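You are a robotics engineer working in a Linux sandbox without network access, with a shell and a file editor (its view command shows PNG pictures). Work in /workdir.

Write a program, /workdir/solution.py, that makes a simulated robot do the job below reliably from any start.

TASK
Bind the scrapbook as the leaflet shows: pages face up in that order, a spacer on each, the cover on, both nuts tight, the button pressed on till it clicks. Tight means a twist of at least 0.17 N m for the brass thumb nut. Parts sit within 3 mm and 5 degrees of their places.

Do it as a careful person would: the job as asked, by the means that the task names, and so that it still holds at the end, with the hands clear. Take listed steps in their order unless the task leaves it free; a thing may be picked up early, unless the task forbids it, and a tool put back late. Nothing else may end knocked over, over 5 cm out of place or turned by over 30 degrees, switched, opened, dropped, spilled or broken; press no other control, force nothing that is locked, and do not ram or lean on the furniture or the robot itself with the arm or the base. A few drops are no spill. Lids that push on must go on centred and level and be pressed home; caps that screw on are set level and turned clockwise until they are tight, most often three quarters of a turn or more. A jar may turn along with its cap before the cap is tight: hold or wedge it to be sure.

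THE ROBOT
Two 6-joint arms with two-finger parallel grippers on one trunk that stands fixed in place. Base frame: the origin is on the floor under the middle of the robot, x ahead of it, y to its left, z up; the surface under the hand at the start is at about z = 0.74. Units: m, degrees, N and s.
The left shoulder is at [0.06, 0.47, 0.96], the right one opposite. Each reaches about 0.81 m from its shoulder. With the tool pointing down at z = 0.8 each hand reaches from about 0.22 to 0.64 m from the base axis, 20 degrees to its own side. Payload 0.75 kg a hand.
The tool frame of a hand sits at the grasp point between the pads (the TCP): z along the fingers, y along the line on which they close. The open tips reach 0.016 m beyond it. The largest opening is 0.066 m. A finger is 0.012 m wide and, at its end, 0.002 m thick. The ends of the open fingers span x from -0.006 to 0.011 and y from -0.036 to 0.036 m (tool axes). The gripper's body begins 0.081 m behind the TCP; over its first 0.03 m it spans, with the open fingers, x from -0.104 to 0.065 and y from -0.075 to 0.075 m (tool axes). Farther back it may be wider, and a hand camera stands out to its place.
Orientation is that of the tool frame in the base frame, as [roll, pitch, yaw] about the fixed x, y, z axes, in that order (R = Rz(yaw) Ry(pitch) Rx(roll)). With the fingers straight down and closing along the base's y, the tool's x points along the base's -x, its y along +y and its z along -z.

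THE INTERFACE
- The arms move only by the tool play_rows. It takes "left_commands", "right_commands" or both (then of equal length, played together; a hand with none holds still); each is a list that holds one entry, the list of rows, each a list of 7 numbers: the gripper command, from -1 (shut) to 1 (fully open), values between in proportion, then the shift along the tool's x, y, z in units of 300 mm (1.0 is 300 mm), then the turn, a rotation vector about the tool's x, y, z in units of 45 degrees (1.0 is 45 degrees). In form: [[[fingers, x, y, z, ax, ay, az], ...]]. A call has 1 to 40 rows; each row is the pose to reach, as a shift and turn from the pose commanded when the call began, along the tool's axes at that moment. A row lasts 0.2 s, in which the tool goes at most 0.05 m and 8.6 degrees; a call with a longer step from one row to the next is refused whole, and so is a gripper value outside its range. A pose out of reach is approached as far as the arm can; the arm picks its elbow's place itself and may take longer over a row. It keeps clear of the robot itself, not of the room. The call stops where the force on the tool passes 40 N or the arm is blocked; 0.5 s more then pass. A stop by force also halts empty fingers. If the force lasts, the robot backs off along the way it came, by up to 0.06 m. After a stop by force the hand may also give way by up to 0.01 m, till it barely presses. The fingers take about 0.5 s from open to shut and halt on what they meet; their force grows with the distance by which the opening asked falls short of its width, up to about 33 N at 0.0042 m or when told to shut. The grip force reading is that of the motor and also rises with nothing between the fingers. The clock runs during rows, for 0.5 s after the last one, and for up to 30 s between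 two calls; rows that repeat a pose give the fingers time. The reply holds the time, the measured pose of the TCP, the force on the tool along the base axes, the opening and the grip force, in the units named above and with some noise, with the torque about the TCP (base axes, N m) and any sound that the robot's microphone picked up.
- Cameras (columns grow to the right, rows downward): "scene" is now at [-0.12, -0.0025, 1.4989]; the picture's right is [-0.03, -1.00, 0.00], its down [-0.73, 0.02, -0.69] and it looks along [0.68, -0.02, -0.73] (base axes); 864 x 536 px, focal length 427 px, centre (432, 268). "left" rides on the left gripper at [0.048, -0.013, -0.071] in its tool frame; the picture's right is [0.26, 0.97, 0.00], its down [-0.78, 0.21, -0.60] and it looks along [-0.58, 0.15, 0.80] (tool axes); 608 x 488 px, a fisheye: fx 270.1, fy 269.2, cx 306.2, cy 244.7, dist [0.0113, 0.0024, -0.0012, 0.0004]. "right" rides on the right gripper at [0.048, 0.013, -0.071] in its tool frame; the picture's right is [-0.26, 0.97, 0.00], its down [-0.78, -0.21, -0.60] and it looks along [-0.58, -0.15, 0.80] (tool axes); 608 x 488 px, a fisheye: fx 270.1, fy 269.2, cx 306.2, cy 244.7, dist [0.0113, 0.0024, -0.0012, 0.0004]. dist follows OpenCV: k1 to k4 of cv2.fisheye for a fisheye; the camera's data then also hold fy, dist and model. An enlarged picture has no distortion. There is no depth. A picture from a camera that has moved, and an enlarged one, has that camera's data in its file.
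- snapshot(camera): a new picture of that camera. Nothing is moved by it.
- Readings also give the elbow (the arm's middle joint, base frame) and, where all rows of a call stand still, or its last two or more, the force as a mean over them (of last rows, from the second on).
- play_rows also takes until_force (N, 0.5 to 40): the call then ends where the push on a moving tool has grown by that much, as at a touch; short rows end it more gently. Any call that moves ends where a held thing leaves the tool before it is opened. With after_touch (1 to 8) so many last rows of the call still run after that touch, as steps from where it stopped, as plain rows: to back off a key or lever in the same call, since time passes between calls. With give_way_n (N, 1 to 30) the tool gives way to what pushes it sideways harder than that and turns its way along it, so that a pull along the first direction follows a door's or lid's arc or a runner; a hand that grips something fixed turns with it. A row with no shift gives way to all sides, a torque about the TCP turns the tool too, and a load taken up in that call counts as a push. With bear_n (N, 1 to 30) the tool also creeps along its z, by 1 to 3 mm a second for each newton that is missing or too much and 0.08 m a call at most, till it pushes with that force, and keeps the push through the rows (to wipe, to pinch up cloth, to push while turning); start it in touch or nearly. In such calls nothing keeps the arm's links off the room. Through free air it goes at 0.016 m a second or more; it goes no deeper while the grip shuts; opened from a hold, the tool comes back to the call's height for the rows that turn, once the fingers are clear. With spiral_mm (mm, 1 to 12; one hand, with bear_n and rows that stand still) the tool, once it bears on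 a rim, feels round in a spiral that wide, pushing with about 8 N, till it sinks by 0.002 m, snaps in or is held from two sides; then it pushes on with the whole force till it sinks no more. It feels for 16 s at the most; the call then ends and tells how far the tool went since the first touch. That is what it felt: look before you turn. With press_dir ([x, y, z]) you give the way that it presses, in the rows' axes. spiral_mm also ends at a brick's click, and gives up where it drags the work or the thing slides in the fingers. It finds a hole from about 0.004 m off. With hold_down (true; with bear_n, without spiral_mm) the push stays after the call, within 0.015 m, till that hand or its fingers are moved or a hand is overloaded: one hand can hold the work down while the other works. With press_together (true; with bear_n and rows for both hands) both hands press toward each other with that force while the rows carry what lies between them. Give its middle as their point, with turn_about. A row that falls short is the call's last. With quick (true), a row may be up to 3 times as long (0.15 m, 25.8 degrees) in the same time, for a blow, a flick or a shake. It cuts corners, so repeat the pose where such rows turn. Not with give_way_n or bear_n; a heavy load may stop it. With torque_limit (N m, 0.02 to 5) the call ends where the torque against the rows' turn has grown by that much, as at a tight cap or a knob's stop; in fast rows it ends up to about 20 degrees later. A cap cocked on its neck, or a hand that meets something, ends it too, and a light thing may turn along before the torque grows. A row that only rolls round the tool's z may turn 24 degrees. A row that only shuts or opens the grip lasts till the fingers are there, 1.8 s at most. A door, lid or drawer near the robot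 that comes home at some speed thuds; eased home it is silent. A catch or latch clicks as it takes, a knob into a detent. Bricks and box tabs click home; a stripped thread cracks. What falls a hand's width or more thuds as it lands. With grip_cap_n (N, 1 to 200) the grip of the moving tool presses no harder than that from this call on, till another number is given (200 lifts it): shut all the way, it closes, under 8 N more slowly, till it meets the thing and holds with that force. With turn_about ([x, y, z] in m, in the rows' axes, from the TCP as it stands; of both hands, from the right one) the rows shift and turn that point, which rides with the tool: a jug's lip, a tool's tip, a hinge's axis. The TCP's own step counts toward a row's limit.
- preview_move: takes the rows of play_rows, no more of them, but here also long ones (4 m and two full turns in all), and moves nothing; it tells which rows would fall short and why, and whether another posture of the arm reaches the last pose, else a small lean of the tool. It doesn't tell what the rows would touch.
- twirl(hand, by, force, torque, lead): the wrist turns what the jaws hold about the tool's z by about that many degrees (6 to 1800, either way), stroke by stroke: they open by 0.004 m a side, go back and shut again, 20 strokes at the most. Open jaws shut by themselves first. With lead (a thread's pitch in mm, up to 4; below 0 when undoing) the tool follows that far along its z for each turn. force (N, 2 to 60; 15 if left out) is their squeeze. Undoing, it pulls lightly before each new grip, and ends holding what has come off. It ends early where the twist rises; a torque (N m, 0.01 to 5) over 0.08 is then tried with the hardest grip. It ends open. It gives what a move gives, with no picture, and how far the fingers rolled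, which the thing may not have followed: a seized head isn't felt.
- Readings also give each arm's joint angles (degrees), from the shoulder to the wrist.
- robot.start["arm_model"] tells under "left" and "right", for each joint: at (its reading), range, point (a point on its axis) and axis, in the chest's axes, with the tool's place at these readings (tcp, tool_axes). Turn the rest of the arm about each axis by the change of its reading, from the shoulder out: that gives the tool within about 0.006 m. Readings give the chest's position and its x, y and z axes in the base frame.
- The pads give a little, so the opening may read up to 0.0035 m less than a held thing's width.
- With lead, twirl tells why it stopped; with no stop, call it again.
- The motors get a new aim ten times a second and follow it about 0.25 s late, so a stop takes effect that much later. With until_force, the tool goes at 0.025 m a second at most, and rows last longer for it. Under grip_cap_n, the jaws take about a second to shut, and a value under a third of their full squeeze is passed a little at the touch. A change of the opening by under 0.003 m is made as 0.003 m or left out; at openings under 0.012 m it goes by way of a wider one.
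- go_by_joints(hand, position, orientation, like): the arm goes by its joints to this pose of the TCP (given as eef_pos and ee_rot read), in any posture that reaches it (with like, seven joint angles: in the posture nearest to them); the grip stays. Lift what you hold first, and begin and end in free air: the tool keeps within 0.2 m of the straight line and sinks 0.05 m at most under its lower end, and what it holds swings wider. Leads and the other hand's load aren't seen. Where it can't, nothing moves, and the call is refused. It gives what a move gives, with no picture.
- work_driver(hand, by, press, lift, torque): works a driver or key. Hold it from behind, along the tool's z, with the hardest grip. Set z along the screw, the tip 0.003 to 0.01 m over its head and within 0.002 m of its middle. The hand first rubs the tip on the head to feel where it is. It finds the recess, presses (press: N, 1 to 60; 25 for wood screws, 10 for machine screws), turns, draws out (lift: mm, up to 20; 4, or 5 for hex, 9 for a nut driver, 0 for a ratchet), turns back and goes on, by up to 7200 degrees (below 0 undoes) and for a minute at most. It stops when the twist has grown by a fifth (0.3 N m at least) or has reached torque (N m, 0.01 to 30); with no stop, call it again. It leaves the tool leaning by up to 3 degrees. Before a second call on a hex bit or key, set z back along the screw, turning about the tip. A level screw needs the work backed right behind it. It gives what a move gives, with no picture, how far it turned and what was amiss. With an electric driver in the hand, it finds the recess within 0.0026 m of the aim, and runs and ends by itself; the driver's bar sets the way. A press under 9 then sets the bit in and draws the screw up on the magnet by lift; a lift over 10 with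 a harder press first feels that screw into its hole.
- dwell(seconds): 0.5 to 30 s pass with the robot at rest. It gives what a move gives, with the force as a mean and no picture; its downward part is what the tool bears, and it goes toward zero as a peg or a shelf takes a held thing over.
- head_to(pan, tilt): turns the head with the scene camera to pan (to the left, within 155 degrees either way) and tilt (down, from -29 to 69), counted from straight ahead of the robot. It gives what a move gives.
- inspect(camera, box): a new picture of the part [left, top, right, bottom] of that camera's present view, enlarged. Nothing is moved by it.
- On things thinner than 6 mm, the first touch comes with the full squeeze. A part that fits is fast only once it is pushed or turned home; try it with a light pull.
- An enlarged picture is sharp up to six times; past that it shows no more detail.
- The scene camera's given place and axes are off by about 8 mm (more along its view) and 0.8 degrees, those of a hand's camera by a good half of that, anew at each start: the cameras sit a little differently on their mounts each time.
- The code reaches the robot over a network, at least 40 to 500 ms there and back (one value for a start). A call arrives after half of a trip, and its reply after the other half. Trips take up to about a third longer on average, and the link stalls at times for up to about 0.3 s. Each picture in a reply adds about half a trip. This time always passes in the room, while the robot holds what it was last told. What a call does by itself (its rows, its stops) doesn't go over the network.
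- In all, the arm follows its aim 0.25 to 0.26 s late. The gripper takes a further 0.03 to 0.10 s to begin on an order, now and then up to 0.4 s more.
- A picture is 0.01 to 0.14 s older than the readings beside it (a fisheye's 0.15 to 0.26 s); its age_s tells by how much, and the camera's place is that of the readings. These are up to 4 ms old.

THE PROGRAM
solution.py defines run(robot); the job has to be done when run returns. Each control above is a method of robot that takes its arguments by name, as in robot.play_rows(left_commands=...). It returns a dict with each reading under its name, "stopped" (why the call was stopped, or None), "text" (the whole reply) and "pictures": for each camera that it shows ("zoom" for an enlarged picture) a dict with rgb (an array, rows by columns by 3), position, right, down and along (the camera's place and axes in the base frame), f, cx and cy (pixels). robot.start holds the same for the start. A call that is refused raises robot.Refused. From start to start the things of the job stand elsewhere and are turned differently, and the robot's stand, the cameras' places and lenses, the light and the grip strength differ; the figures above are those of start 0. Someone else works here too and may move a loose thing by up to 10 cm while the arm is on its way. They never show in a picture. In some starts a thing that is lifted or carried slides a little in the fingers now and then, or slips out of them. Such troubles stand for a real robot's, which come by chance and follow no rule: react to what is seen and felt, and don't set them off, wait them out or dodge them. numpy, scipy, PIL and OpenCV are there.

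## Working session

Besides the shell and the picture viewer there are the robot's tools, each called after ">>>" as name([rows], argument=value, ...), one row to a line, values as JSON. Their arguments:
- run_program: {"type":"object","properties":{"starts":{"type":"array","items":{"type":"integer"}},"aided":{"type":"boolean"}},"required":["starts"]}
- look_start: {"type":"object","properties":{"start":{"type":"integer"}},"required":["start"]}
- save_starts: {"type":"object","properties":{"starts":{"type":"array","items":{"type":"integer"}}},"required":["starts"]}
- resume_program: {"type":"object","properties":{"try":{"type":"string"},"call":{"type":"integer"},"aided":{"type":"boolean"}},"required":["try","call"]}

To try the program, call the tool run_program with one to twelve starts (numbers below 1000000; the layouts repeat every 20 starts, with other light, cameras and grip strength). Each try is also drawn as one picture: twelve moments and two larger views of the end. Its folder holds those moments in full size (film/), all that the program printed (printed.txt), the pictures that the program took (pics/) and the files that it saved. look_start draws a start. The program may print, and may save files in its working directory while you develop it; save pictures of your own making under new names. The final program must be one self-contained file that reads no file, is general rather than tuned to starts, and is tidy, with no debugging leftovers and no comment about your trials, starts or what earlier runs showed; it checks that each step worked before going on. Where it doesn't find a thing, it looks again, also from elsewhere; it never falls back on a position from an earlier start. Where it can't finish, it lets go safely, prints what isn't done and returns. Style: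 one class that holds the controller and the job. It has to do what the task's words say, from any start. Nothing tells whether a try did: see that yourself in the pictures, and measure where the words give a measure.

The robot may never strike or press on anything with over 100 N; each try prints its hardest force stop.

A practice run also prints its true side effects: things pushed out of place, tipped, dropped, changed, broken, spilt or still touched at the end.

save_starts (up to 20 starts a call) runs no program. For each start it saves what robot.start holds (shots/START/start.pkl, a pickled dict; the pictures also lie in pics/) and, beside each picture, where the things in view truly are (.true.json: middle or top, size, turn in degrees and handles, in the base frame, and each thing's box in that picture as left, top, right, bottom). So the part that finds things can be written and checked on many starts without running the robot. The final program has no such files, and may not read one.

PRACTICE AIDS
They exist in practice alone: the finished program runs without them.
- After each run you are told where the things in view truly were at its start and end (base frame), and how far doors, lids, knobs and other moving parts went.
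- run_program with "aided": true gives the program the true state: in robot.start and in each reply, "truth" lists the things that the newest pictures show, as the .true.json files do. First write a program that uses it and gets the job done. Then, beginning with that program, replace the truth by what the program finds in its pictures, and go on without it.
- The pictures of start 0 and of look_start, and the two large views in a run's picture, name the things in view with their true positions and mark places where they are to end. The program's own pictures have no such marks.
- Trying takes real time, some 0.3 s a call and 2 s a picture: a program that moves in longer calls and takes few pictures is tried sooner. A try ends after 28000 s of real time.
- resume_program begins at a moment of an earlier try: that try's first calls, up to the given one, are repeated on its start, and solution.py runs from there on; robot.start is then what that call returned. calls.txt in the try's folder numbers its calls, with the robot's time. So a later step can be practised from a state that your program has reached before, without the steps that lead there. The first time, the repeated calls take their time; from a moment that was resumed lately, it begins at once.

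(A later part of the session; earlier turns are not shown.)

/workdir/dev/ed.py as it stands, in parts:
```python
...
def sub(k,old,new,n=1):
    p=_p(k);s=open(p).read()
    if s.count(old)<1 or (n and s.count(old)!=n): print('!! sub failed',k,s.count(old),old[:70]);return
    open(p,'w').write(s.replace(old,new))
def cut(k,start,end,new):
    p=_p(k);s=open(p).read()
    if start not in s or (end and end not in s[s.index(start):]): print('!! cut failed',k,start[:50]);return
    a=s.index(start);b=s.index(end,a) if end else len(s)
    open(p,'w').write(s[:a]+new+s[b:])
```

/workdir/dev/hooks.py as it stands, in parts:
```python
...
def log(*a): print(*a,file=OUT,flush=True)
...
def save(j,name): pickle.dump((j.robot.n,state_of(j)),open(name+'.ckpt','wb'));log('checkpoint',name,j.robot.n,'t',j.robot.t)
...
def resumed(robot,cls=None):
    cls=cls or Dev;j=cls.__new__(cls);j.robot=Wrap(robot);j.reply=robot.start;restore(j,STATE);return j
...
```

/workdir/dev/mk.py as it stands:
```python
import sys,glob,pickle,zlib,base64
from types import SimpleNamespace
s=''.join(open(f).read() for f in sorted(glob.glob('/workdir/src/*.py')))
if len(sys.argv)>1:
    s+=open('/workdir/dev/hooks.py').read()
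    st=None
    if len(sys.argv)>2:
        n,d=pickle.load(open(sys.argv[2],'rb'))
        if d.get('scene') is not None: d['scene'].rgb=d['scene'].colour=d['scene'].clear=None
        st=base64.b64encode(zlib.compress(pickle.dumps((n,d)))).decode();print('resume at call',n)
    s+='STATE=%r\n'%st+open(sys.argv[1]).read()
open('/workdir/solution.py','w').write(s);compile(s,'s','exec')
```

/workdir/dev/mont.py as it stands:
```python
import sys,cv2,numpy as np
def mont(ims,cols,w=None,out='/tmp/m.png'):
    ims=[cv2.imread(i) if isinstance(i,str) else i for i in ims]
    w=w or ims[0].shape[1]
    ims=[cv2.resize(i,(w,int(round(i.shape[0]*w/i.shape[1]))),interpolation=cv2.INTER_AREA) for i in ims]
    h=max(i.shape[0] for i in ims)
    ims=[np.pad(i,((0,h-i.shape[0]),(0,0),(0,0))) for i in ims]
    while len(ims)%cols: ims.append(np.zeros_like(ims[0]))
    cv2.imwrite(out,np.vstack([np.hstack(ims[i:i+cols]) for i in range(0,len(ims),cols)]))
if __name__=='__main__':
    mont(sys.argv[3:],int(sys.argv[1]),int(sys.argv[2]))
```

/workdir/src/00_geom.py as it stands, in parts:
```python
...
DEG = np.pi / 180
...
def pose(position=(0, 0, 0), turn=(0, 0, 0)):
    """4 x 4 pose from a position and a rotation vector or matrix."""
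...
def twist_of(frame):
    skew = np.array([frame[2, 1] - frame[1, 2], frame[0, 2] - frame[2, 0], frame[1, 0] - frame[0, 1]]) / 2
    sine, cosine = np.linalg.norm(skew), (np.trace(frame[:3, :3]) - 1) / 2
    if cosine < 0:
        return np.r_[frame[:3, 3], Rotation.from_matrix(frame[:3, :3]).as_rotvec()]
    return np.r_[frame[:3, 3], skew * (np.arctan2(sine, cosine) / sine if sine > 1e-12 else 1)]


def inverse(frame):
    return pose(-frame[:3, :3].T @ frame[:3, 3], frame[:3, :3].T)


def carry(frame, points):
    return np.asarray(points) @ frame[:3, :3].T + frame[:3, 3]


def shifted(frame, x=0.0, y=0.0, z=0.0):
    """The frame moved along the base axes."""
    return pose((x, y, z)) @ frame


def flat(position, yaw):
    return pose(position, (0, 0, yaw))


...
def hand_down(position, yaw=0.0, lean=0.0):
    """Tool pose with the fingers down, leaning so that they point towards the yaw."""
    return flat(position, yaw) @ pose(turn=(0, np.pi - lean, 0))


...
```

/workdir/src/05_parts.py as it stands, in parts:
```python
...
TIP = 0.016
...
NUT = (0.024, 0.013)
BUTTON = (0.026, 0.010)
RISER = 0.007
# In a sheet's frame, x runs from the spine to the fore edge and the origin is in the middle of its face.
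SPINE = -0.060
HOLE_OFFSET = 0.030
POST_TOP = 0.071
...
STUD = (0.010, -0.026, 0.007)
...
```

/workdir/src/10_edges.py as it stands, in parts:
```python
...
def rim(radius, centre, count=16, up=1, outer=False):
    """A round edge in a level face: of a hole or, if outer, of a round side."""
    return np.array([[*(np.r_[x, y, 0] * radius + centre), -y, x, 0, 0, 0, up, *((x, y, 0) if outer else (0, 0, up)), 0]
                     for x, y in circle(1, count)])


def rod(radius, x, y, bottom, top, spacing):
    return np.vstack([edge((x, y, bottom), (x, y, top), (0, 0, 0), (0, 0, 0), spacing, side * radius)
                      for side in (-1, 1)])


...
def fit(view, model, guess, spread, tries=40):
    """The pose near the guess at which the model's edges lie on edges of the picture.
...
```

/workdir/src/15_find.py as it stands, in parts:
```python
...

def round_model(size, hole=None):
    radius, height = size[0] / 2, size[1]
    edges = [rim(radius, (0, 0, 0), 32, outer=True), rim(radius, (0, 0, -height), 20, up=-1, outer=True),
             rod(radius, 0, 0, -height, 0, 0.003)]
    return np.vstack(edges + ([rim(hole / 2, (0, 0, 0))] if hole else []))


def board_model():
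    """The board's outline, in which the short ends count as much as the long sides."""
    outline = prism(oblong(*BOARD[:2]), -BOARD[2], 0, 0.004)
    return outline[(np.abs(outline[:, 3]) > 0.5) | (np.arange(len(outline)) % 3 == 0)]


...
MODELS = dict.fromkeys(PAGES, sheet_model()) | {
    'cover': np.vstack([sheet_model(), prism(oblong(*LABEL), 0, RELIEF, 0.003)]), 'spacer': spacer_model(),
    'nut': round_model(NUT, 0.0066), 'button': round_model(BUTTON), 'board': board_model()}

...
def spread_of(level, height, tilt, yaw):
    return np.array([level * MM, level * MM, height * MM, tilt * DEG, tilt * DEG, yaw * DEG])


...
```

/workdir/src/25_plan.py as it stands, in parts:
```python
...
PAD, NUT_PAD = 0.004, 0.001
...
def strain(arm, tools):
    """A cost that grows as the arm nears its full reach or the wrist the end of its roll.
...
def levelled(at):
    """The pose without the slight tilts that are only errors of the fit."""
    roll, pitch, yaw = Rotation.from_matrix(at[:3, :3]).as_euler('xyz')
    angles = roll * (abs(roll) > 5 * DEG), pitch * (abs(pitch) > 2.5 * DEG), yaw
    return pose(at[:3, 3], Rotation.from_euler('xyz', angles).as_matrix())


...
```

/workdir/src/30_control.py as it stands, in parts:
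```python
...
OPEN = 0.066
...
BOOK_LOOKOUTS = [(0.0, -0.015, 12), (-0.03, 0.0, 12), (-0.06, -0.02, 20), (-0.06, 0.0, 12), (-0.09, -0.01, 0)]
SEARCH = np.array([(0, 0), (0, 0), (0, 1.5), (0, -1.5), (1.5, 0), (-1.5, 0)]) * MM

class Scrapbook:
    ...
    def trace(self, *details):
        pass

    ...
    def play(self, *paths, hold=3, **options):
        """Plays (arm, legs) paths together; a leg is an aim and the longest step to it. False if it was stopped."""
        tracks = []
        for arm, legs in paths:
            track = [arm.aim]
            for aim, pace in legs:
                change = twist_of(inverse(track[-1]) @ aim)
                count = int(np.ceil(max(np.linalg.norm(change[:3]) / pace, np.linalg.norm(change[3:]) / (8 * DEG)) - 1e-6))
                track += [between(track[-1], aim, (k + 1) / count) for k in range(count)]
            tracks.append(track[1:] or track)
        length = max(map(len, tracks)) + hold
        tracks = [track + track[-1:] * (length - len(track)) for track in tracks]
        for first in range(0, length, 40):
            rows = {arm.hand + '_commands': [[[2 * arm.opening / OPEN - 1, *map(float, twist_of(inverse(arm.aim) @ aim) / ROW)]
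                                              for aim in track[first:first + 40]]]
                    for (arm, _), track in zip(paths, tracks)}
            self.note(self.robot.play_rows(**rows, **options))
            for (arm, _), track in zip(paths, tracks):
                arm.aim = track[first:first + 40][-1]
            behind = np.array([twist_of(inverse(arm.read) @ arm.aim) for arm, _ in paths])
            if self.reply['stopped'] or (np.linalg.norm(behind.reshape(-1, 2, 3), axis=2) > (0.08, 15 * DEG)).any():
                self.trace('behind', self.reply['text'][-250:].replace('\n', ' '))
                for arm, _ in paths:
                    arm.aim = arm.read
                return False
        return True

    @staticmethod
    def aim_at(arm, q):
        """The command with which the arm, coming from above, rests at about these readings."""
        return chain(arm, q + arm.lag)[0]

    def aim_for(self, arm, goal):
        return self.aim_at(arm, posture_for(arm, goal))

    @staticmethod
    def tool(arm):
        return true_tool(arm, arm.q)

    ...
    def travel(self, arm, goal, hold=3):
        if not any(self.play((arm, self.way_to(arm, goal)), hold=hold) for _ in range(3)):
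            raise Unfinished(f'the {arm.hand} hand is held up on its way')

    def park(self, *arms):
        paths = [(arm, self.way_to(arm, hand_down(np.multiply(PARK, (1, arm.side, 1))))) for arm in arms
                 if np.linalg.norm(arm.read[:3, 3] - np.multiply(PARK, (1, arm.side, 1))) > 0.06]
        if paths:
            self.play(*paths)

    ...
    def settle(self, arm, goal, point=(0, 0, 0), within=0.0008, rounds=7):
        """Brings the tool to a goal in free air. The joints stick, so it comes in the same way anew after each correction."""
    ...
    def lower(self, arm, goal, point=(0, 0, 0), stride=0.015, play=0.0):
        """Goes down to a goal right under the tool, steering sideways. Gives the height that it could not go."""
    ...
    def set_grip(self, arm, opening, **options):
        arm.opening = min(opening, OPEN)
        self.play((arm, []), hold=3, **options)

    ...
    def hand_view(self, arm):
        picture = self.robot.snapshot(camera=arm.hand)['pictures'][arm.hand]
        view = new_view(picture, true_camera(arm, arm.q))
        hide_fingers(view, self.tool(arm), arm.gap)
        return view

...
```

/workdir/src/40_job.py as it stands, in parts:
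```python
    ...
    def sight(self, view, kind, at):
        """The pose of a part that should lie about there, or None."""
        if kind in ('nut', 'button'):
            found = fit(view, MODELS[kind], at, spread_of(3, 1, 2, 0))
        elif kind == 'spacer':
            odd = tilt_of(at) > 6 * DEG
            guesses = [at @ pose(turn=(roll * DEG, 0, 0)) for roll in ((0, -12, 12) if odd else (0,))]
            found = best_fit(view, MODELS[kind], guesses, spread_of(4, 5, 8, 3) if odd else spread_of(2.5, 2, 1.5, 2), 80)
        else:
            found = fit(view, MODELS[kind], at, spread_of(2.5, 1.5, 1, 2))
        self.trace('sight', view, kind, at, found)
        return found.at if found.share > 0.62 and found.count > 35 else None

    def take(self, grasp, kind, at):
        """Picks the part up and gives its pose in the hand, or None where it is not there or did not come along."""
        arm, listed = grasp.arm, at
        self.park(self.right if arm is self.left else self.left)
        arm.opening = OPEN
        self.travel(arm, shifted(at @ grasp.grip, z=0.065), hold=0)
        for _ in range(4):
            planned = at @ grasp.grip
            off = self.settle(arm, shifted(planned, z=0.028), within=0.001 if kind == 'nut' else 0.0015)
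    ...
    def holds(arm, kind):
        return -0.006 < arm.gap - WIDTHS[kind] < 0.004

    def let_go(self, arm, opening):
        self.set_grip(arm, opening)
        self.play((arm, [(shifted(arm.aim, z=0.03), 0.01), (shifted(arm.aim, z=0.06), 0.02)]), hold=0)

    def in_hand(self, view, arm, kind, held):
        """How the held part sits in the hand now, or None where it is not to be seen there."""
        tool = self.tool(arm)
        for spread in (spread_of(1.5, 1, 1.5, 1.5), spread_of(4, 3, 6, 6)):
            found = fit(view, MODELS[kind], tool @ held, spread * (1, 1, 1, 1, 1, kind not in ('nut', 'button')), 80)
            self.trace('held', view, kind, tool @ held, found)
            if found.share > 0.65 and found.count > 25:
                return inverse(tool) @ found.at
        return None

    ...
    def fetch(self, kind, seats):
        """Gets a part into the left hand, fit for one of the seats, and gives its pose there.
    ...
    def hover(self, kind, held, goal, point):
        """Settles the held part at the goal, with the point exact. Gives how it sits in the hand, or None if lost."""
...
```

```bash
cd /workdir; PYTHONPATH=dev python3 - <<'E'
from ed import *
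cut('10','def round_model','def board_model','''def round_model(radius, height, face, chamfer):
    """A round part with a flat face of that radius on top."""
    return np.vstack([rim(face, (0, 0, 0), 32), rim(radius, (0, 0, -height), 24, up=-1, outer=True),
                      rod(radius, 0, 0, -height, -chamfer, 0.003)])


''')
sub('10',"""    'nut': round_model(NUT, 0.0066), 'button': round_model(BUTTON), 'board': board_model()}""",
"""    'nut': np.vstack([round_model(0.0117, KNURL, 0.0111, 0.001), rim(0.0033, (0, 0, 0))]),
    'button': np.vstack([round_model(0.013, BUTTON[1], 0.0118, 0.0012), rim(0.013, (0, 0, -0.0012), 32, outer=True)]),
    'stud': round_model(0.003, STUD[2], 0.002, 0.002), 'board': board_model()}""")
sub('05',"BUTTON = (0.026, 0.010)\n","KNURL = 0.009\nBUTTON = (0.026, 0.010)\n")
E
python3 dev/v1.py 40 43 44 45 47 49 52 55 57 58 2>&1 | tail -14; cat dev/ed.py; cat dev/v1.py
```

```text
!! cut failed 10 def round_model
!! sub failed 10 0     'nut': round_model(NUT, 0.0066), 'button': round_model(BUTTON), 'b
40   sheets mean [ 0.02  0.65  0.6  -0.17  0.36] max [0.77 1.15 1.61 0.32 0.49]   spacer 5 5 [-2.   1.2  3.4] 90 90;    nut 2 2    button 1 1   t 1.3
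43   sheets mean [ 0.06  0.5   0.69 -0.08  0.27] max [0.79 0.93 1.84 0.38 0.41]   spacer 5 5    nut 2 2    button 1 1   t 1.5
44   sheets mean [-0.04  0.37  0.67 -0.07  0.31] max [0.93 0.92 1.8  0.3  0.39]   spacer 5 5    nut 2 2    button 1 1   t 1.3
45   sheets mean [ 0.24  0.54  0.29 -0.12  0.39] max [1.15 1.05 1.67 0.29 0.54]   spacer 5 5 [-0.5  0.5  0.6] 25 36;    nut 2 2    button 1 1   t 1.2
47   sheets mean [ 0.13  0.34  0.53 -0.05  0.34] max [0.69 0.86 1.57 0.29 0.48]   spacer 5 5    nut 2 2    button 1 1   t 1.4
49   sheets mean [-0.14  0.22  0.82 -0.08  0.29] max [0.93 0.94 1.77 0.45 0.44]   spacer 5 5    nut 2 2    button 1 1   t 1.6
52   sheets mean [-0.02  0.26  0.76 -0.06  0.29] max [0.7  0.7  1.71 0.28 0.41]   spacer 5 5    nut 2 2    button 1 1   t 1.3
55   sheets mean [ 0.07  0.29  0.67 -0.08  0.28] max [0.89 0.95 1.82 0.29 0.46]   spacer 5 5 [-1.   0.3  1.4] 27 34;    nut 2 2    button 1 1   t 1.4
57   sheets mean [ 0.04  0.52  0.55 -0.14  0.31] max [1.27 1.09 2.13 0.27 0.4 ]   spacer 5 5 [ 3.7 -0.1 -4.7] 29 19;    nut 2 2    button 1 1   t 1.4
58   sheets mean [ 0.06  0.47  0.65 -0.09  0.32] max [0.87 1.08 1.9  0.31 0.42]   spacer 5 5    nut 2 2    button 1 1   t 1.4
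"""usage in a script: from ed import *; sub('15',old,new); cut('40',start,end,new)"""
import glob
def _p(k): return glob.glob(f'/workdir/src/{k}*.py')[0] if len(k)==2 else k
def sub(k,old,new,n=1):
    p=_p(k);s=open(p).read()
    if s.count(old)<1 or (n and s.count(old)!=n): print('!! sub failed',k,s.count(old),old[:70]);return
    open(p,'w').write(s.replace(old,new))
def cut(k,start,end,new):
    p=_p(k);s=open(p).read()
    if start not in s or (end and end not in s[s.index(start):]): print('!! cut failed',k,start[:50]);return
    a=s.index(start);b=s.index(end,a) if end else len(s)
    open(p,'w').write(s[:a]+new+s[b:])
exec(open('dev/lib.py').read())
def mosaic(pics):
    f=pics[0]['f'];ox=[-p['cx'] for p in pics];oy=[-p['cy'] for p in pics];x0,y0=min(ox),min(oy)
    W=int(max(o-x0+p['rgb'].shape[1] for o,p in zip(ox,pics)))+1;H=int(max(o-y0+p['rgb'].shape[0] for o,p in zip(oy,pics)))+1
    c=np.zeros((H,W,3),np.uint8)
    for p,a,b in zip(pics,ox,oy):
        a,b=round(a-x0),round(b-y0);c[b:b+p['rgb'].shape[0],a:a+p['rgb'].shape[1]]=p['rgb']
    return new_view(dict(pics[0],cx=-x0,cy=-y0),camera_pose(pics[0]),c)
def survey(L):
    v=mosaic([L[1]['pic'],L[2]['pic']]);b=find_board(v)
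    lev=flat((*b[:2,3],BOARD_TOP),yaw_of(b));v.frame=lev@inverse(b)@v.frame
    return balanced(v,lev),lev
if __name__=='__main__':
  o=[]
  for s in map(int,sys.argv[1:]):
    d=pickle.load(open(f'runs/014_start{s}/log.pkl','rb'));L=d['log'];tr=L[0]['truth'];t0=time.time()
    v,lev=survey(L);tb=truth_of(d['start']['truth'],'board')[0];G=flat((*tb['centre'][:2],BOARD_TOP),0)@inverse(lev);v.frame=G@v.frame;lev=G@lev
    P=find_parts(v,lev);items=[(MODELS['board'],lev)];print(s,end=' ')
    er=[]
    for n in SHEETS:
        at=(P[n] or [None])[0]
        if at is None: print('  no',n);continue
        t=truth_of(tr,'front cover' if n=='cover' else n)[0];items.append((MODELS[n],at));er.append([*(at[:2,3]-t['centre'][:2])*1e3,(at[2,3]-.761)*1e3,wrapped(yaw_of(at)-t['yaw']*DEG)/DEG,tilt_of(at)/DEG])
    print('  sheets mean',np.mean(er,0),'max',np.abs(er).max(0),end='')
    for n,ats,tn in (('spacer',P['spacer'],'spacer'),('nut',P['nut'],'nut'),('button',P['button'],'button')):
        T=truth_of(tr,tn);print('  ',n,len(ats),len(T),end=' ')
        for at in ats:
            t=min(T,key=lambda t:np.linalg.norm(at[:3,3]-t['centre']));items.append((MODELS[n],at));e=(at[:3,3]-t['centre'])*1e3-(0,0,{'nut':7,'button':5,'spacer':0}[n]);(np.abs(e).max()>1.3 or t['tilt']%180) and print(np.round(e,1),round(tilt_of(at)/DEG),t['tilt'],end='; ')
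    print('  t',round(time.time()-t0,1));o.append(draw(v,items,1.5,(220,60,1450,440)))
  mont(o[:4],1)
```

```bash
cd /workdir; PYTHONPATH=dev python3 - <<'E'
from ed import *
cut('15','def round_model','def board_model','''def round_model(radius, height, face, chamfer):
    """A round part with a flat face of that radius on top."""
    return np.vstack([rim(face, (0, 0, 0), 32), rim(radius, (0, 0, -height), 24, up=-1, outer=True),
                      rod(radius, 0, 0, -height, -chamfer, 0.003)])


''')
sub('15',"""    'nut': round_model(NUT, 0.0066), 'button': round_model(BUTTON), 'board': board_model()}""",
"""    'nut': np.vstack([round_model(0.0117, KNURL, 0.0111, 0.001), rim(0.0033, (0, 0, 0))]),
    'button': np.vstack([round_model(0.013, BUTTON[1], 0.0118, 0.0012), rim(0.013, (0, 0, -0.0012), 32, outer=True)]),
    'stud': round_model(0.003, STUD[2], 0.002, 0.002), 'board': board_model()}""")
sub('30','''                count = int(np.ceil(max(np.linalg.norm(change[:3]) / pace, np.linalg.norm(change[3:]) / (8 * DEG)) - 1e-6))
''','''                swing = (20 if np.abs(change[:5]).max() < 1e-9 else 8) * DEG
                count = int(np.ceil(max(np.linalg.norm(change[:3]) / pace, np.linalg.norm(change[3:]) / swing) - 1e-6))
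''')
cut('40','    def take(','    @staticmethod\n    def holds','''    def reach_for(self, grasp, kind, at):
        """Brings the open fingers down round the part, checking its place on the way. Gives its pose, or None."""
        arm = grasp.arm
        self.park(self.right if arm is self.left else self.left)
        arm.opening = OPEN
        self.travel(arm, shifted(at @ grasp.grip, z=0.065), hold=0)
        for _ in range(4):
            planned = at @ grasp.grip
            off = self.settle(arm, shifted(planned, z=0.028), within=0.001 if kind == 'nut' else 0.0015)
            self.play((arm, []), hold=0)
            at = self.sight(self.hand_view(arm), kind, at)
            if at is None:
                return None
            at = levelled(at)
            change = twist_of(inverse(planned) @ at @ grasp.grip)
            if off < 0.003 and np.linalg.norm(change[:2]) < 0.002 and np.linalg.norm(change[3:]) < 2.5 * DEG:
                self.set_grip(arm, grasp.opening)
                short = self.lower(arm, at @ grasp.grip)
                self.trace('lowered', arm, at @ grasp.grip)
                if short < 0.003:
                    return at
                self.let_go(arm, grasp.opening)
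                break
        return None

    def take(self, grasp, kind, listed):
        """Picks the part up and gives its pose in the hand, or None where it is not there or did not come along."""
        arm, at = grasp.arm, self.reach_for(grasp, kind, listed)
        if at is None:
            return None
        held = inverse(self.tool(arm)) @ at
        self.set_grip(arm, 0)
        if self.holds(arm, kind):
            self.play((arm, [(shifted(arm.aim, z=0.03), 0.01)]), hold=0)
            if self.holds(arm, kind):
                self.parts[kind] = [other for other in self.parts[kind] if other is not listed]
                return shifted(held, y=-(held @ grasp.grip)[1, 3])
        self.let_go(arm, grasp.opening)
        return None

''')
sub('40',"""            found = fit(view, MODELS[kind], at, spread_of(3, 1, 2, 0))""","""            found = fit(view, MODELS[kind], at, spread_of(3, 0.7, 0.7, 0))""")
sub('40',"""            found = fit(view, MODELS[kind], tool @ held, spread * (1, 1, 1, 1, 1, kind not in ('nut', 'button')), 80)""",
"""            found = fit(view, MODELS[kind], tool @ held, spread * ((1, 1, 1, 0.3, 0.3, 0) if kind in ('nut', 'button') else 1), 80)""")
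E
cat > src/45_finish.py <<'E'

    # ------------------------------------------------------------ the nuts and the button

    def roll(self, arm, angle, **options):
        """Turns the wrist alone, till the hand is rolled by that angle from the middle of its range."""
        for _ in range(2):
            left = np.clip(arm.q[5] - angle, -ROLL, ROLL)
            if abs(left) > 5 * DEG and not self.play((arm, [(arm.aim @ pose(turn=(0, 0, left)), 1)]), hold=0, **options):
                return False
        return True

    def twist(self, arm):
        """The torque with which the wrist turns clockwise."""
        return -np.dot(self.reply[arm.hand + '_moment'], arm.read[:3, 2])

    def straddle(self, nut, pad):
        """Brings the left hand's fingers round the nut on its post, that far from the wrist's axis."""
        arm = self.left
        heading = np.arctan2(*(nut[:2, 3] - arm.base[:2, 3])[::-1])
        grip = hand_down((0, 0, TIP - KNURL - 0.0005), heading + 30 * DEG) @ pose((-pad, 0, 0))
        return self.reach_for(Record(arm=arm, grip=grip, opening=NUT[0] + 0.010), 'nut', pose(nut[:3, 3])) is not None

    def run_down(self):
        """Spins the nut between the fingers down its thread, stroke by stroke, till it bears on the cover."""
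        arm = self.left
        arm.aim = shifted(arm.aim, z=-0.002)
        for _ in range(11):
            self.set_grip(arm, 0)
            free = self.holds(arm, 'nut') and self.roll(arm, -ROLL, torque_limit=0.15)
            self.trace('stroke', arm, self.tool(arm))
            self.set_grip(arm, NUT[0] + 0.010)
            if not free:
                break
            self.roll(arm, ROLL)
        self.let_go(arm, NUT[0] + 0.010)

    def tighten(self):
        """Turns the nut between the fingers on in small steps. Gives the greatest twist, less the wrist's own friction."""
        arm, idle, twists = self.left, [], [0.0]
        for _ in range(3):
            self.play((arm, [(arm.aim @ pose(turn=(0, 0, 3 * DEG)), 1)]), hold=1)
            idle.append(self.twist(arm))
        self.set_grip(arm, 0)
        while len(twists) < 22 and max(twists) < FIRM and self.holds(arm, 'nut'):
            self.play((arm, [(arm.aim @ pose((PAD / 2, 0, 0), (0, 0, 4 * DEG)) @ pose((-PAD / 2, 0, 0)), 1)]), hold=1)
            twists.append(self.twist(arm) - np.mean(idle))
        self.trace('tighten', np.array(idle) * 1e3, np.array(twists) * 1e3)
        self.let_go(arm, NUT[0] + 0.010)
        return max(twists)
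E
cat >> src/05_parts.py <<'E'
E
PYTHONPATH=dev python3 - <<'E'
from ed import *
sub('30',"SEARCH = ","# Half a stroke of the wrist on a nut, the twist aimed at and the least that counts as tight.\nROLL, FIRM, TIGHT = 160 * DEG, 0.27, 0.21\nSEARCH = ")
E
cat > dev/e15.py <<'E'
def tr(j,*names):
    j.robot.snapshot(camera='left')
    for t in j.robot.truth:
        if any(n in t['name'] for n in names) and t['foot_top_z'][1]>.8: log('   T',t['name'][:12],t['centre'],t['yaw'],t['tilt'],t['foot_top_z'])
def run(robot):
    j=resumed(robot);arm=j.left
    for side in (-1,1):
        post=j.book@pose((SPINE,side*HOLE_OFFSET,j.stack+NUT[1]))
        seats=[post@flat((0,0,0),a*DEG) for a in range(0,360,15)]
        held=j.fetch('nut',seats);log('held',held[:3,3]*1e3)
        seat=min(seats,key=lambda s:strain(arm,s@inverse(held)));tips=POST_TOP-j.stack;pt=(0,0,-NUT[1])
        held=j.hover('nut',held,shifted(seat,z=tips+.01),pt);log('held',held[:3,3]*1e3)
        for z in (.002,-.006):
            g=shifted(seat,z=tips+z)@inverse(held);s=j.lower(arm,g,carry(held,pt),stride=.005,play=.0005);j.trace('low',arm,g,carry(held,pt))
        j.in_hand(j.hand_view(arm),arm,'nut',held);tr(j,'nut')
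        j.let_go(arm,.034);tr(j,'nut','back')
        log(j.straddle(shifted(seat,z=.0055),0.001));j.run_down();tr(j,'nut','back')
        log(j.straddle(seat,PAD*.75));log('twist',j.tighten());tr(j,'nut','back','front')
        save(j,'nut%d'%(side>0))
    stud=j.book@pose((*STUD[:2],j.stack+STUD[2]))
    j.travel(arm,hand_down(stud[:3,3]+(0,0,.04)));v=j.hand_view(arm)
    f=fit(v,MODELS['stud'],stud,spread_of(1.5,.5,.1,0),100);j.trace('sight',v,'stud',stud,f);j.sight(v,'cover',j.book@pose((0,0,j.stack)))
    seat=f.at@pose((0,0,BUTTON[1]-STUD[2]));seats=[seat@flat((0,0,0),a*DEG) for a in range(0,360,15)]
    held=j.fetch('button',seats);seat=min(seats,key=lambda s:strain(arm,s@inverse(held)));pt=(0,0,-BUTTON[1])
    held=j.hover('button',held,shifted(seat,z=STUD[2]+.01),pt);j.held=held;j.seat=seat;log('held',held[:3,3]*1e3)
    g=shifted(seat,z=STUD[2]+.002)@inverse(held);j.lower(arm,g,carry(held,pt));j.trace('low',arm,g,carry(held,pt));save(j,'buttonover')
    g=seat@inverse(held)
    for k in range(16):
        j.play((arm,[(shifted(arm.aim,z=-.002),.002)]),hold=2);j.trace('press',arm,g,carry(held,pt))
        log([l for l in j.reply['text'].split('\n') if not l.startswith(('right','left','t:','chest','head'))],[k for k in j.reply if not k.startswith(('right','left','chest','head'))]) if k==0 or 'sound' in j.reply['text'] or 'click' in j.reply['text'] else None
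        if k%3==0: tr(j,'button')
E
python3 dev/mk.py dev/e15.py runs/024_start43/stack.ckpt; python3 dev/v1.py 40 43 44 45 47 49 52 55 57 58 2>&1 | cut -c80-
```

```text
resume at call 656
   spacer 5 5 [-2.   1.2  3.4] 90 90;    nut 2 2    button 1 1   t 1.4
   spacer 5 5    nut 2 2    button 1 1   t 1.5
   spacer 5 5    nut 2 2    button 1 1   t 1.3
   spacer 5 5 [-0.5  0.5  0.6] 25 36;    nut 2 2    button 1 1   t 1.2
   spacer 5 5    nut 2 2    button 1 1 [ 1.3  0.5 -0.8] 1 0;   t 1.4
   spacer 5 5    nut 2 2    button 1 1   t 1.6
   spacer 5 5    nut 2 2    button 1 1   t 1.3
   spacer 5 5 [-1.   0.3  1.4] 27 34;    nut 2 2    button 1 1   t 1.5
   spacer 5 5 [ 3.7 -0.1 -4.7] 29 19;    nut 2 2    button 1 1   t 1.5
   spacer 5 5    nut 2 2    button 1 1   t 1.4
```

>>> resume_program(try="024_start43", call=656, aided=true)

```text
start 43: the program ran to its end; ended at 1470 s after 265 calls; force stops 0; side effects: album button is still touched; picture: runs/031_start43/film.png
truly, at the start (base frame, m): green leaf page middle [0.56, 0.38, 0.763], turned -90.0 degrees; spacer strip middle [0.41, -0.12, 0.755], turned -88.0 degrees; red heart page middle [0.56, 0.21, 0.763], turned -90.0 degrees; spacer strip middle [0.41, -0.175, 0.755], turned -93.0 degrees; blue domino page middle [0.41, 0.38, 0.763], turned -90.0 degrees; spacer strip middle [0.41, -0.23, 0.755], turned -90.0 degrees; yellow house page middle [0.56, -0.15, 0.763], turned -90.0 degrees; spacer strip middle [0.433, -0.398, 0.755], turned 15.0 degrees; pink tile page middle [0.41, 0.21, 0.763], turned -90.0 degrees; spacer strip middle [0.352, -0.375, 0.755], turned -28.0 degrees; black front cover middle [0.56, -0.32, 0.763], turned -90.0 degrees; brass thumb nut middle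 [0.455, -0.022, 0.757], turned -143.0 degrees; brass thumb nut middle [0.395, -0.07, 0.757], turned -102.0 degrees; orange cover button middle [0.391, 0.102, 0.756], turned 16.0 degrees; glue book project board middle [0.485, 0.03, 0.749], turned -90.0 degrees; back cover with posts middle [0.545, 0.03, 0.788], turned -90.0 degrees
truly, at the end (base frame, m): green leaf page middle [0.503, 0.137, 0.76], turned -90.0 degrees; spacer strip middle [0.504, 0.197, 0.762], turned -90.0 degrees; red heart page middle [0.502, 0.139, 0.771], turned -90.0 degrees; spacer strip middle [0.503, 0.199, 0.773], turned -90.0 degrees; blue domino page middle [0.504, 0.138, 0.782], turned -90.0 degrees; spacer strip middle [0.503, 0.198, 0.795], turned 89.0 degrees; yellow house page middle [0.502, 0.138, 0.793], turned -91.0 degrees; spacer strip middle [0.503, 0.198, 0.806], turned 89.0 degrees; pink tile page middle [0.502, 0.138, 0.804], turned -91.0 degrees; spacer strip middle [0.503, 0.198, 0.784], turned 89.0 degrees; black front cover middle [0.501, 0.138, 0.815], turned -92.0 degrees; brass thumb nut middle [0.474, 0.198, 0.819], turned 171.0 degrees; brass thumb nut middle [0.534, 0.198, 0.819], turned 102.0 degrees; orange cover button middle [0.488, 0.123, 0.82], turned 68.0 degrees; back cover with posts middle [0.504, 0.138, 0.788], turned -90.0 degrees; glue book project board middle [0.444, 0.139, 0.749], turned -90.0 degrees
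```

```bash
cd /workdir; cut -c1-220 runs/031_start43/out.txt | grep -v behind
```

```text
656   choose nut [0.1 0.1 1.8 0.  0.  1. ]
662   sight nut sh 0.86 n 54 at [402.   80.6 764.5] d [-0.3  0.   0.6] [ 0.1 -0.5  0. ]
666   lowered l miss [ 1.1 -0.3  0.3] [-0.6 -0.3  0.2]  F [-7.  6.  2.] gap 37.8 D 527
held [-0.2 -0.1  5.7]
670   held nut sh 0.88 n 36 at [459.  199.1 876.4] d [-0.   0.4  0.4] [-0.2 -0.3  0. ]
672   settled l miss [-0.4 -0.4 -0.2] [ 0.3 -0.3  0.1]  F [ 1. -1.  3.] gap 22.6 D 505
674   held nut sh 0.97 n 35 at [460.5 199.2 847.8] d [-0.  -0.   0.1] [-0.2 -0.2  0. ]
held [0.1 0.2 5.2]
676   low l miss [-0.3 -0.1 -0.4] [0.5 0.  0.1]  F [ 0. -0.  3.] gap 22.6 D 503
678   low l miss [ 0.5  0.1 -0.4] [ 0.5 -0.1  0.1]  F [1. 0. 7.] gap 22.6 D 501
679   held nut sh 1.00 n 35 at [459.6 198.8 832.2] d [-0.   0.1  0. ] [-0.1 -0.2  0. ]
   T brass thumb  [0.473, 0.199, 0.825] -158.0 0 [0.819, 0.832]
   T brass thumb  [0.473, 0.199, 0.825] -158.0 0 [0.819, 0.832]
   T back cover w [0.503, 0.139, 0.788] -90.0 0 [0.751, 0.825]
687   sight nut sh 0.80 n 51 at [459.5 198.6 832.1] d [-0.6 -0.2  1.8] [ 0.2 -0.4  0. ]
691   lowered l miss [0.6 0.2 0.6] [ 0.2  0.1 -0.2]  F [ 1. -1.  2.] gap 33.6 D 498
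True
694   stroke l miss [0. 0. 0.] [0. 0. 0.]  F [-1.  1.  3.] gap 22.6 D 499
700   stroke l miss [0. 0. 0.] [0. 0. 0.]  F [-4.  4.  0.] gap 22.6 D 499
706   stroke l miss [0. 0. 0.] [0. 0. 0.]  F [ 0. -0.  1.] gap 22.2 D 499
712   stroke l miss [0. 0. 0.] [0. 0. 0.]  F [ 1.  1. -0.] gap 22.8 D 498
718   stroke l miss [0. 0. 0.] [0. 0. 0.]  F [ 2. -2. -1.] gap 22.4 D 498
724   stroke l miss [0. 0. 0.] [0. 0. 0.]  F [ 1. -0.  0.] gap 22.4 D 499
730   stroke l miss [0. 0. 0.] [0. 0. 0.]  F [ 1. -0.  0.] gap 22.8 D 499
  STOP 735 play_rows stopped in row 5 (left hand): the torque grew by the amount asked; the commanded pose is now the measured one
735   stroke l miss [0. 0. 0.] [0. 0. 0.]  F [-2.  1.  0.] gap 22.4 D 499
   T brass thumb  [0.473, 0.199, 0.819] 173.0 0 [0.813, 0.826]
   T back cover w [0.503, 0.139, 0.788] -90.0 0 [0.751, 0.825]
744   sight nut sh 0.75 n 47 at [459.5 198.8 826.3] d [-0.7  0.1  1.5] [ 0.1 -0.3  0. ]
748   lowered l miss [-0.5 -0.1  0. ] [-0.2  0.1 -0. ]  F [-0. -0.  3.] gap 34.0 D 500
True
756   tighten [ 10.2 -19.8 -30.3] [  0.  133.5 172.4 261.1 275.1]
twist 0.2750567047099053
   T black front  [0.501, 0.139, 0.815] -92.0 0 [0.81, 0.821]
   T brass thumb  [0.474, 0.199, 0.819] 169.0 0 [0.813, 0.826]
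   T back cover w [0.503, 0.139, 0.788] -90.0 0 [0.751, 0.825]
checkpoint nut0 759 t 1212.4
759   choose nut [0.9 0.  1. ]
764   sight nut sh 0.87 n 55 at [342.9  47.2 764.4] d [-0.   0.2  0.5] [-0.6 -0.3  0. ]
769   lowered l miss [ 0.2 -0.5  1.1] [-0.5 -0.1 -0.3]  F [-2.  2.  3.] gap 38.0 D 516
held [ 0.5 -0.   4.9]
773   held nut sh 0.93 n 38 at [515.4 199.4 881.5] d [ 0.4  0.  -0. ] [-0.2 -0.2  0. ]
780   settled l miss [ 0.3 -0.2  0.3] [ 0.3 -0.3  0.2]  F [ 0. -0.  1.] gap 22.4 D 554
782   held nut sh 0.95 n 37 at [519.9 199.2 847.5] d [-0.   0.   0.1] [-0.2 -0.1  0. ]
held [0.2 0.3 4.9]
785   low l miss [-0.3  0.2  0.8] [ 0.6 -0.1  0.2]  F [ 1. -1.  3.] gap 22.4 D 553
787   low l miss [-0.4  0.2 -0.1] [ 0.6 -0.1  0.2]  F [-1. -0.  6.] gap 22.4 D 552
788   held nut sh 0.97 n 38 at [520.6 198.7 831.8] d [ 0.  -0.1 -0.2] [-0.2 -0.1  0. ]
   T brass thumb  [0.474, 0.199, 0.819] 169.0 0 [0.813, 0.826]
   T brass thumb  [0.534, 0.199, 0.825] -95.0 0 [0.819, 0.832]
   T brass thumb  [0.473, 0.199, 0.819] 169.0 0 [0.813, 0.826]
   T brass thumb  [0.533, 0.199, 0.825] -95.0 0 [0.819, 0.832]
   T back cover w [0.503, 0.139, 0.788] -90.0 0 [0.751, 0.825]
797   sight nut sh 0.67 n 42 at [520.1 199.1 831.8] d [-0.1  0.2  1.5] [ 0. -0.  0.]
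801   lowered l miss [0.2 0.5 1.3] [ 0.2  0.3 -0. ]  F [ 0. -0.  3.] gap 34.0 D 549
True
804   stroke l miss [0. 0. 0.] [0. 0. 0.]  F [ 2. -1.  7.] gap 22.6 D 549
810   stroke l miss [0. 0. 0.] [0. 0. 0.]  F [-4.  3.  0.] gap 22.4 D 548
816   stroke l miss [0. 0. 0.] [0. 0. 0.]  F [-2.  1. -0.] gap 22.4 D 548
822   stroke l miss [0. 0. 0.] [0. 0. 0.]  F [-4.  2. -0.] gap 22.6 D 549
828   stroke l miss [0. 0. 0.] [0. 0. 0.]  F [ 6. -3.  3.] gap 22.4 D 548
834   stroke l miss [0. 0. 0.] [0. 0. 0.]  F [ 1. -1.  1.] gap 22.4 D 548
840   stroke l miss [0. 0. 0.] [0. 0. 0.]  F [-6.  3. -0.] gap 22.4 D 548
846   stroke l miss [0. 0. 0.] [0. 0. 0.]  F [ 2. -1.  0.] gap 22.4 D 549
  STOP 851 play_rows stopped in row 3 (left hand): the torque grew by the amount asked; the commanded pose is now the measured one
851   stroke l miss [0. 0. 0.] [0. 0. 0.]  F [-8.  4.  1.] gap 22.4 D 549
   T brass thumb  [0.473, 0.198, 0.819] 171.0 0 [0.813, 0.826]
   T brass thumb  [0.533, 0.199, 0.819] 103.0 0 [0.812, 0.825]
   T back cover w [0.504, 0.138, 0.788] -89.0 0 [0.751, 0.825]
861   sight nut sh 0.78 n 49 at [519.5 198.4 826.6] d [-0.7 -0.5  1.8] [ 0.2 -0.2  0. ]
865   lowered l miss [-0.4  0.1  0.6] [ 0.2  0.5 -0. ]  F [ 2. -1.  2.] gap 34.0 D 550
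True
870   tighten [-21.4  11.  -10. ] [  0.  416.4]
twist 0.4164076573163542
   T black front  [0.501, 0.139, 0.815] -92.0 0 [0.809, 0.821]
   T brass thumb  [0.474, 0.199, 0.819] 171.0 0 [0.813, 0.826]
   T brass thumb  [0.534, 0.199, 0.819] 102.0 0 [0.812, 0.825]
   T back cover w [0.503, 0.139, 0.788] -90.0 0 [0.751, 0.825]
checkpoint nut1 873 t 1410.4
875   sight stud sh 0.26 n 12 at [465.  128.7 818.9] d [ 0.6 -0.1  0. ] [ 0.  0. -0.]
875   sight cover sh 0.83 n 120 at [487.6 139.1 812.4] d [-2.7  0.3  0.6] [ 0.4 -0.1 -1.6]
875   choose button [0.2 0.  inf]
880   sight button sh 0.72 n 57 at [336.4 210.7 761.9] d [ 0.2 -0.1  1. ] [ 0.1 -0.1  0. ]
884   lowered l miss [ 0.4 -0.2  1.2] [-0.1 -0.4  0.4]  F [-1.  0.  3.] gap 39.6 D 392
888   held button sh 0.94 n 45 at [462.6 132.  870.5] d [-0.5  0.3  0. ] [-0.1  0.4  0. ]
893   settled l miss [-0.3  0.1  0.1] [-0.4 -0.  -0.1]  F [ 3. -2.  2.] gap 24.8 D 549
895   held button sh 0.88 n 43 at [465.1 128.7 838.8] d [-0.1  0.1  0.2] [-0.1  0.2  0. ]
held [4.1 0.4 6.6]
899   low l miss [-0.1  0.1 -0.4] [ 0.  0. -0.]  F [0. 0. 2.] gap 24.8 D 546
checkpoint buttonover 899 t 1450.3
900   press l miss [-0.5  0.4 -7.3] [ 0.   0.1 -0. ]  F [0. 0. 4.] gap 24.8 D 546
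[] ['stopped', 'text', 't', 'truth', 'pictures']
   T orange cover [0.479, 0.128, 0.823] 64.0 1 [0.818, 0.829]
902   press l miss [-1.1  0.8 -7. ] [ 0.1  0.2 -0. ]  F [ 2. -2.  8.] gap 24.8 D 546
903   press l miss [-1.4  1.2 -6.9] [ 0.3  0.4 -0. ]  F [ 3. -2. 10.] gap 24.8 D 545
904   press l miss [-1.8  1.5 -6.9] [ 0.3  0.5 -0. ]  F [ 0.  0. 11.] gap 24.8 D 546
   T orange cover [0.48, 0.127, 0.823] 64.0 1 [0.818, 0.829]
906   press l miss [-2.1  2.  -6.9] [ 0.4  0.6 -0. ]  F [-2.  2. 12.] gap 24.8 D 546
907   press l miss [-2.5  2.4 -6.9] [ 0.5  0.7 -0. ]  F [-5.  4. 13.] gap 24.8 D 546
908   press l miss [-3.5  3.2 -6.6] [ 0.7  1.  -0. ]  F [-2.  2. 15.] gap 24.8 D 545
   T orange cover [0.481, 0.126, 0.823] 64.0 1 [0.818, 0.828]
910   press l miss [-4.7  3.6 -5.8] [ 0.9  1.2 -0.1]  F [-1.  2. 15.] gap 24.8 D 546
911   press l miss [-5.8  4.1 -5. ] [ 1.   1.4 -0.1]  F [ 0.  1. 15.] gap 24.8 D 546
912   press l miss [-7.1  3.9 -3.6] [ 1.1  1.6 -0.2]  F [ 0.  1. 15.] gap 24.8 D 546
   T orange cover [0.485, 0.125, 0.821] 67.0 17 [0.811, 0.831]
914   press l miss [-7.8  3.9 -3.5] [ 1.2  1.7 -0.2]  F [ 1.  1. 17.] gap 24.8 D 546
915   press l miss [-8.3  4.1 -3.4] [ 1.3  1.9 -0.2]  F [ 1.  0. 17.] gap 24.8 D 545
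916   press l miss [-8.9  4.8 -3.1] [ 1.4  2.  -0.2]  F [ 2.  0. 19.] gap 24.8 D 546
   T orange cover [0.487, 0.124, 0.82] 67.0 16 [0.81, 0.83]
918   press l miss [-9.9  5.4 -2.5] [ 1.6  2.3 -0.2]  F [ 3. -2. 22.] gap 24.8 D 545
919   press l miss [-10.1   5.7  -2.5] [ 1.7  2.4 -0.2]  F [-3.  2. 22.] gap 24.8 D 545
920   press l miss [-10.5   6.1  -2.2] [ 1.8  2.5 -0.2]  F [ 1. -1. 25.] gap 24.8 D 545
   T orange cover [0.488, 0.123, 0.82] 68.0 15 [0.811, 0.829]
```

```bash
cd /workdir; ls -la --time-style=full-iso runs/031_start43/{solution.py,out.txt,nut0.ckpt,nut1.ckpt,d662*} solution.py | cut -c30-; grep -n "" runs/031_start43/calls.txt | sed -n '690,760p' | awk '{printf "%s %s | ",$2,$4}'; rm -f /tmp/m.png; cd runs/031_start43; python3 ../../dev/mont.py 3 500 d687* d744* d797* d861* d875_sightcover* d895*
```

```text
30 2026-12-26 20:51:44.608145945 +0000 runs/031_start43/d662_sightnut.jpg
95 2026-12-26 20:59:13.800594142 +0000 runs/031_start43/nut0.ckpt
31 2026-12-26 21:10:33.208632193 +0000 runs/031_start43/nut1.ckpt
39 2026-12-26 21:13:15.248642600 +0000 runs/031_start43/out.txt
60 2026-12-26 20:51:28.131312820 +0000 runs/031_start43/solution.py
60 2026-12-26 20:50:57.072025585 +0000 solution.py
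1092.8 play_rows | 1093.8 play_rows | 1095.3 play_rows | 1098.3 play_rows | 1099.4 play_rows | 1101.4 play_rows | 1103.5 play_rows | 1105.7 play_rows | 1107.3 play_rows | 1109.4 play_rows | 1111.6 play_rows | 1113.8 play_rows | 1116.0 play_rows | 1118.1 play_rows | 1119.7 play_rows | 1121.9 play_rows | 1124.0 play_rows | 1125.6 play_rows | 1127.8 play_rows | 1129.9 play_rows | 1131.7 play_rows | 1134.5 play_rows | 1136.6 play_rows | 1138.0 play_rows | 1140.2 play_rows | 1142.3 play_rows | 1143.9 play_rows | 1146.1 play_rows | 1148.2 play_rows | 1149.8 play_rows | 1152.0 play_rows | 1154.1 play_rows | 1155.7 play_rows | 1158.7 play_rows | 1160.8 play_rows | 1162.4 play_rows | 1164.5 play_rows | 1166.7 play_rows | 1168.3 play_rows | 1170.8 play_rows | 1173.0 play_rows | 1174.4 play_rows | 1176.5 play_rows | 1178.7 play_rows | 1180.3 play_rows | 1182.2 play_rows | 1183.8 play_rows | 1185.2 play_rows | 1186.7 play_rows | 1186.8 snapshot | 1189.2 play_rows | 1191.3 play_rows | 1193.7 play_rows | 1194.5 play_rows | 1194.5 snapshot | 1196.2 play_rows | 1197.7 play_rows | 1199.1 play_rows | 1200.1 play_rows | 1201.0 play_rows | 1202.0 play_rows | 1203.0 play_rows | 1204.5 play_rows | 1205.5 play_rows | 1206.5 play_rows | 1207.4 play_rows | 1208.4 play_rows | 1210.8 play_rows | 1212.4 play_rows | 1212.4 snapshot | 1215.1 play_rows | 
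```

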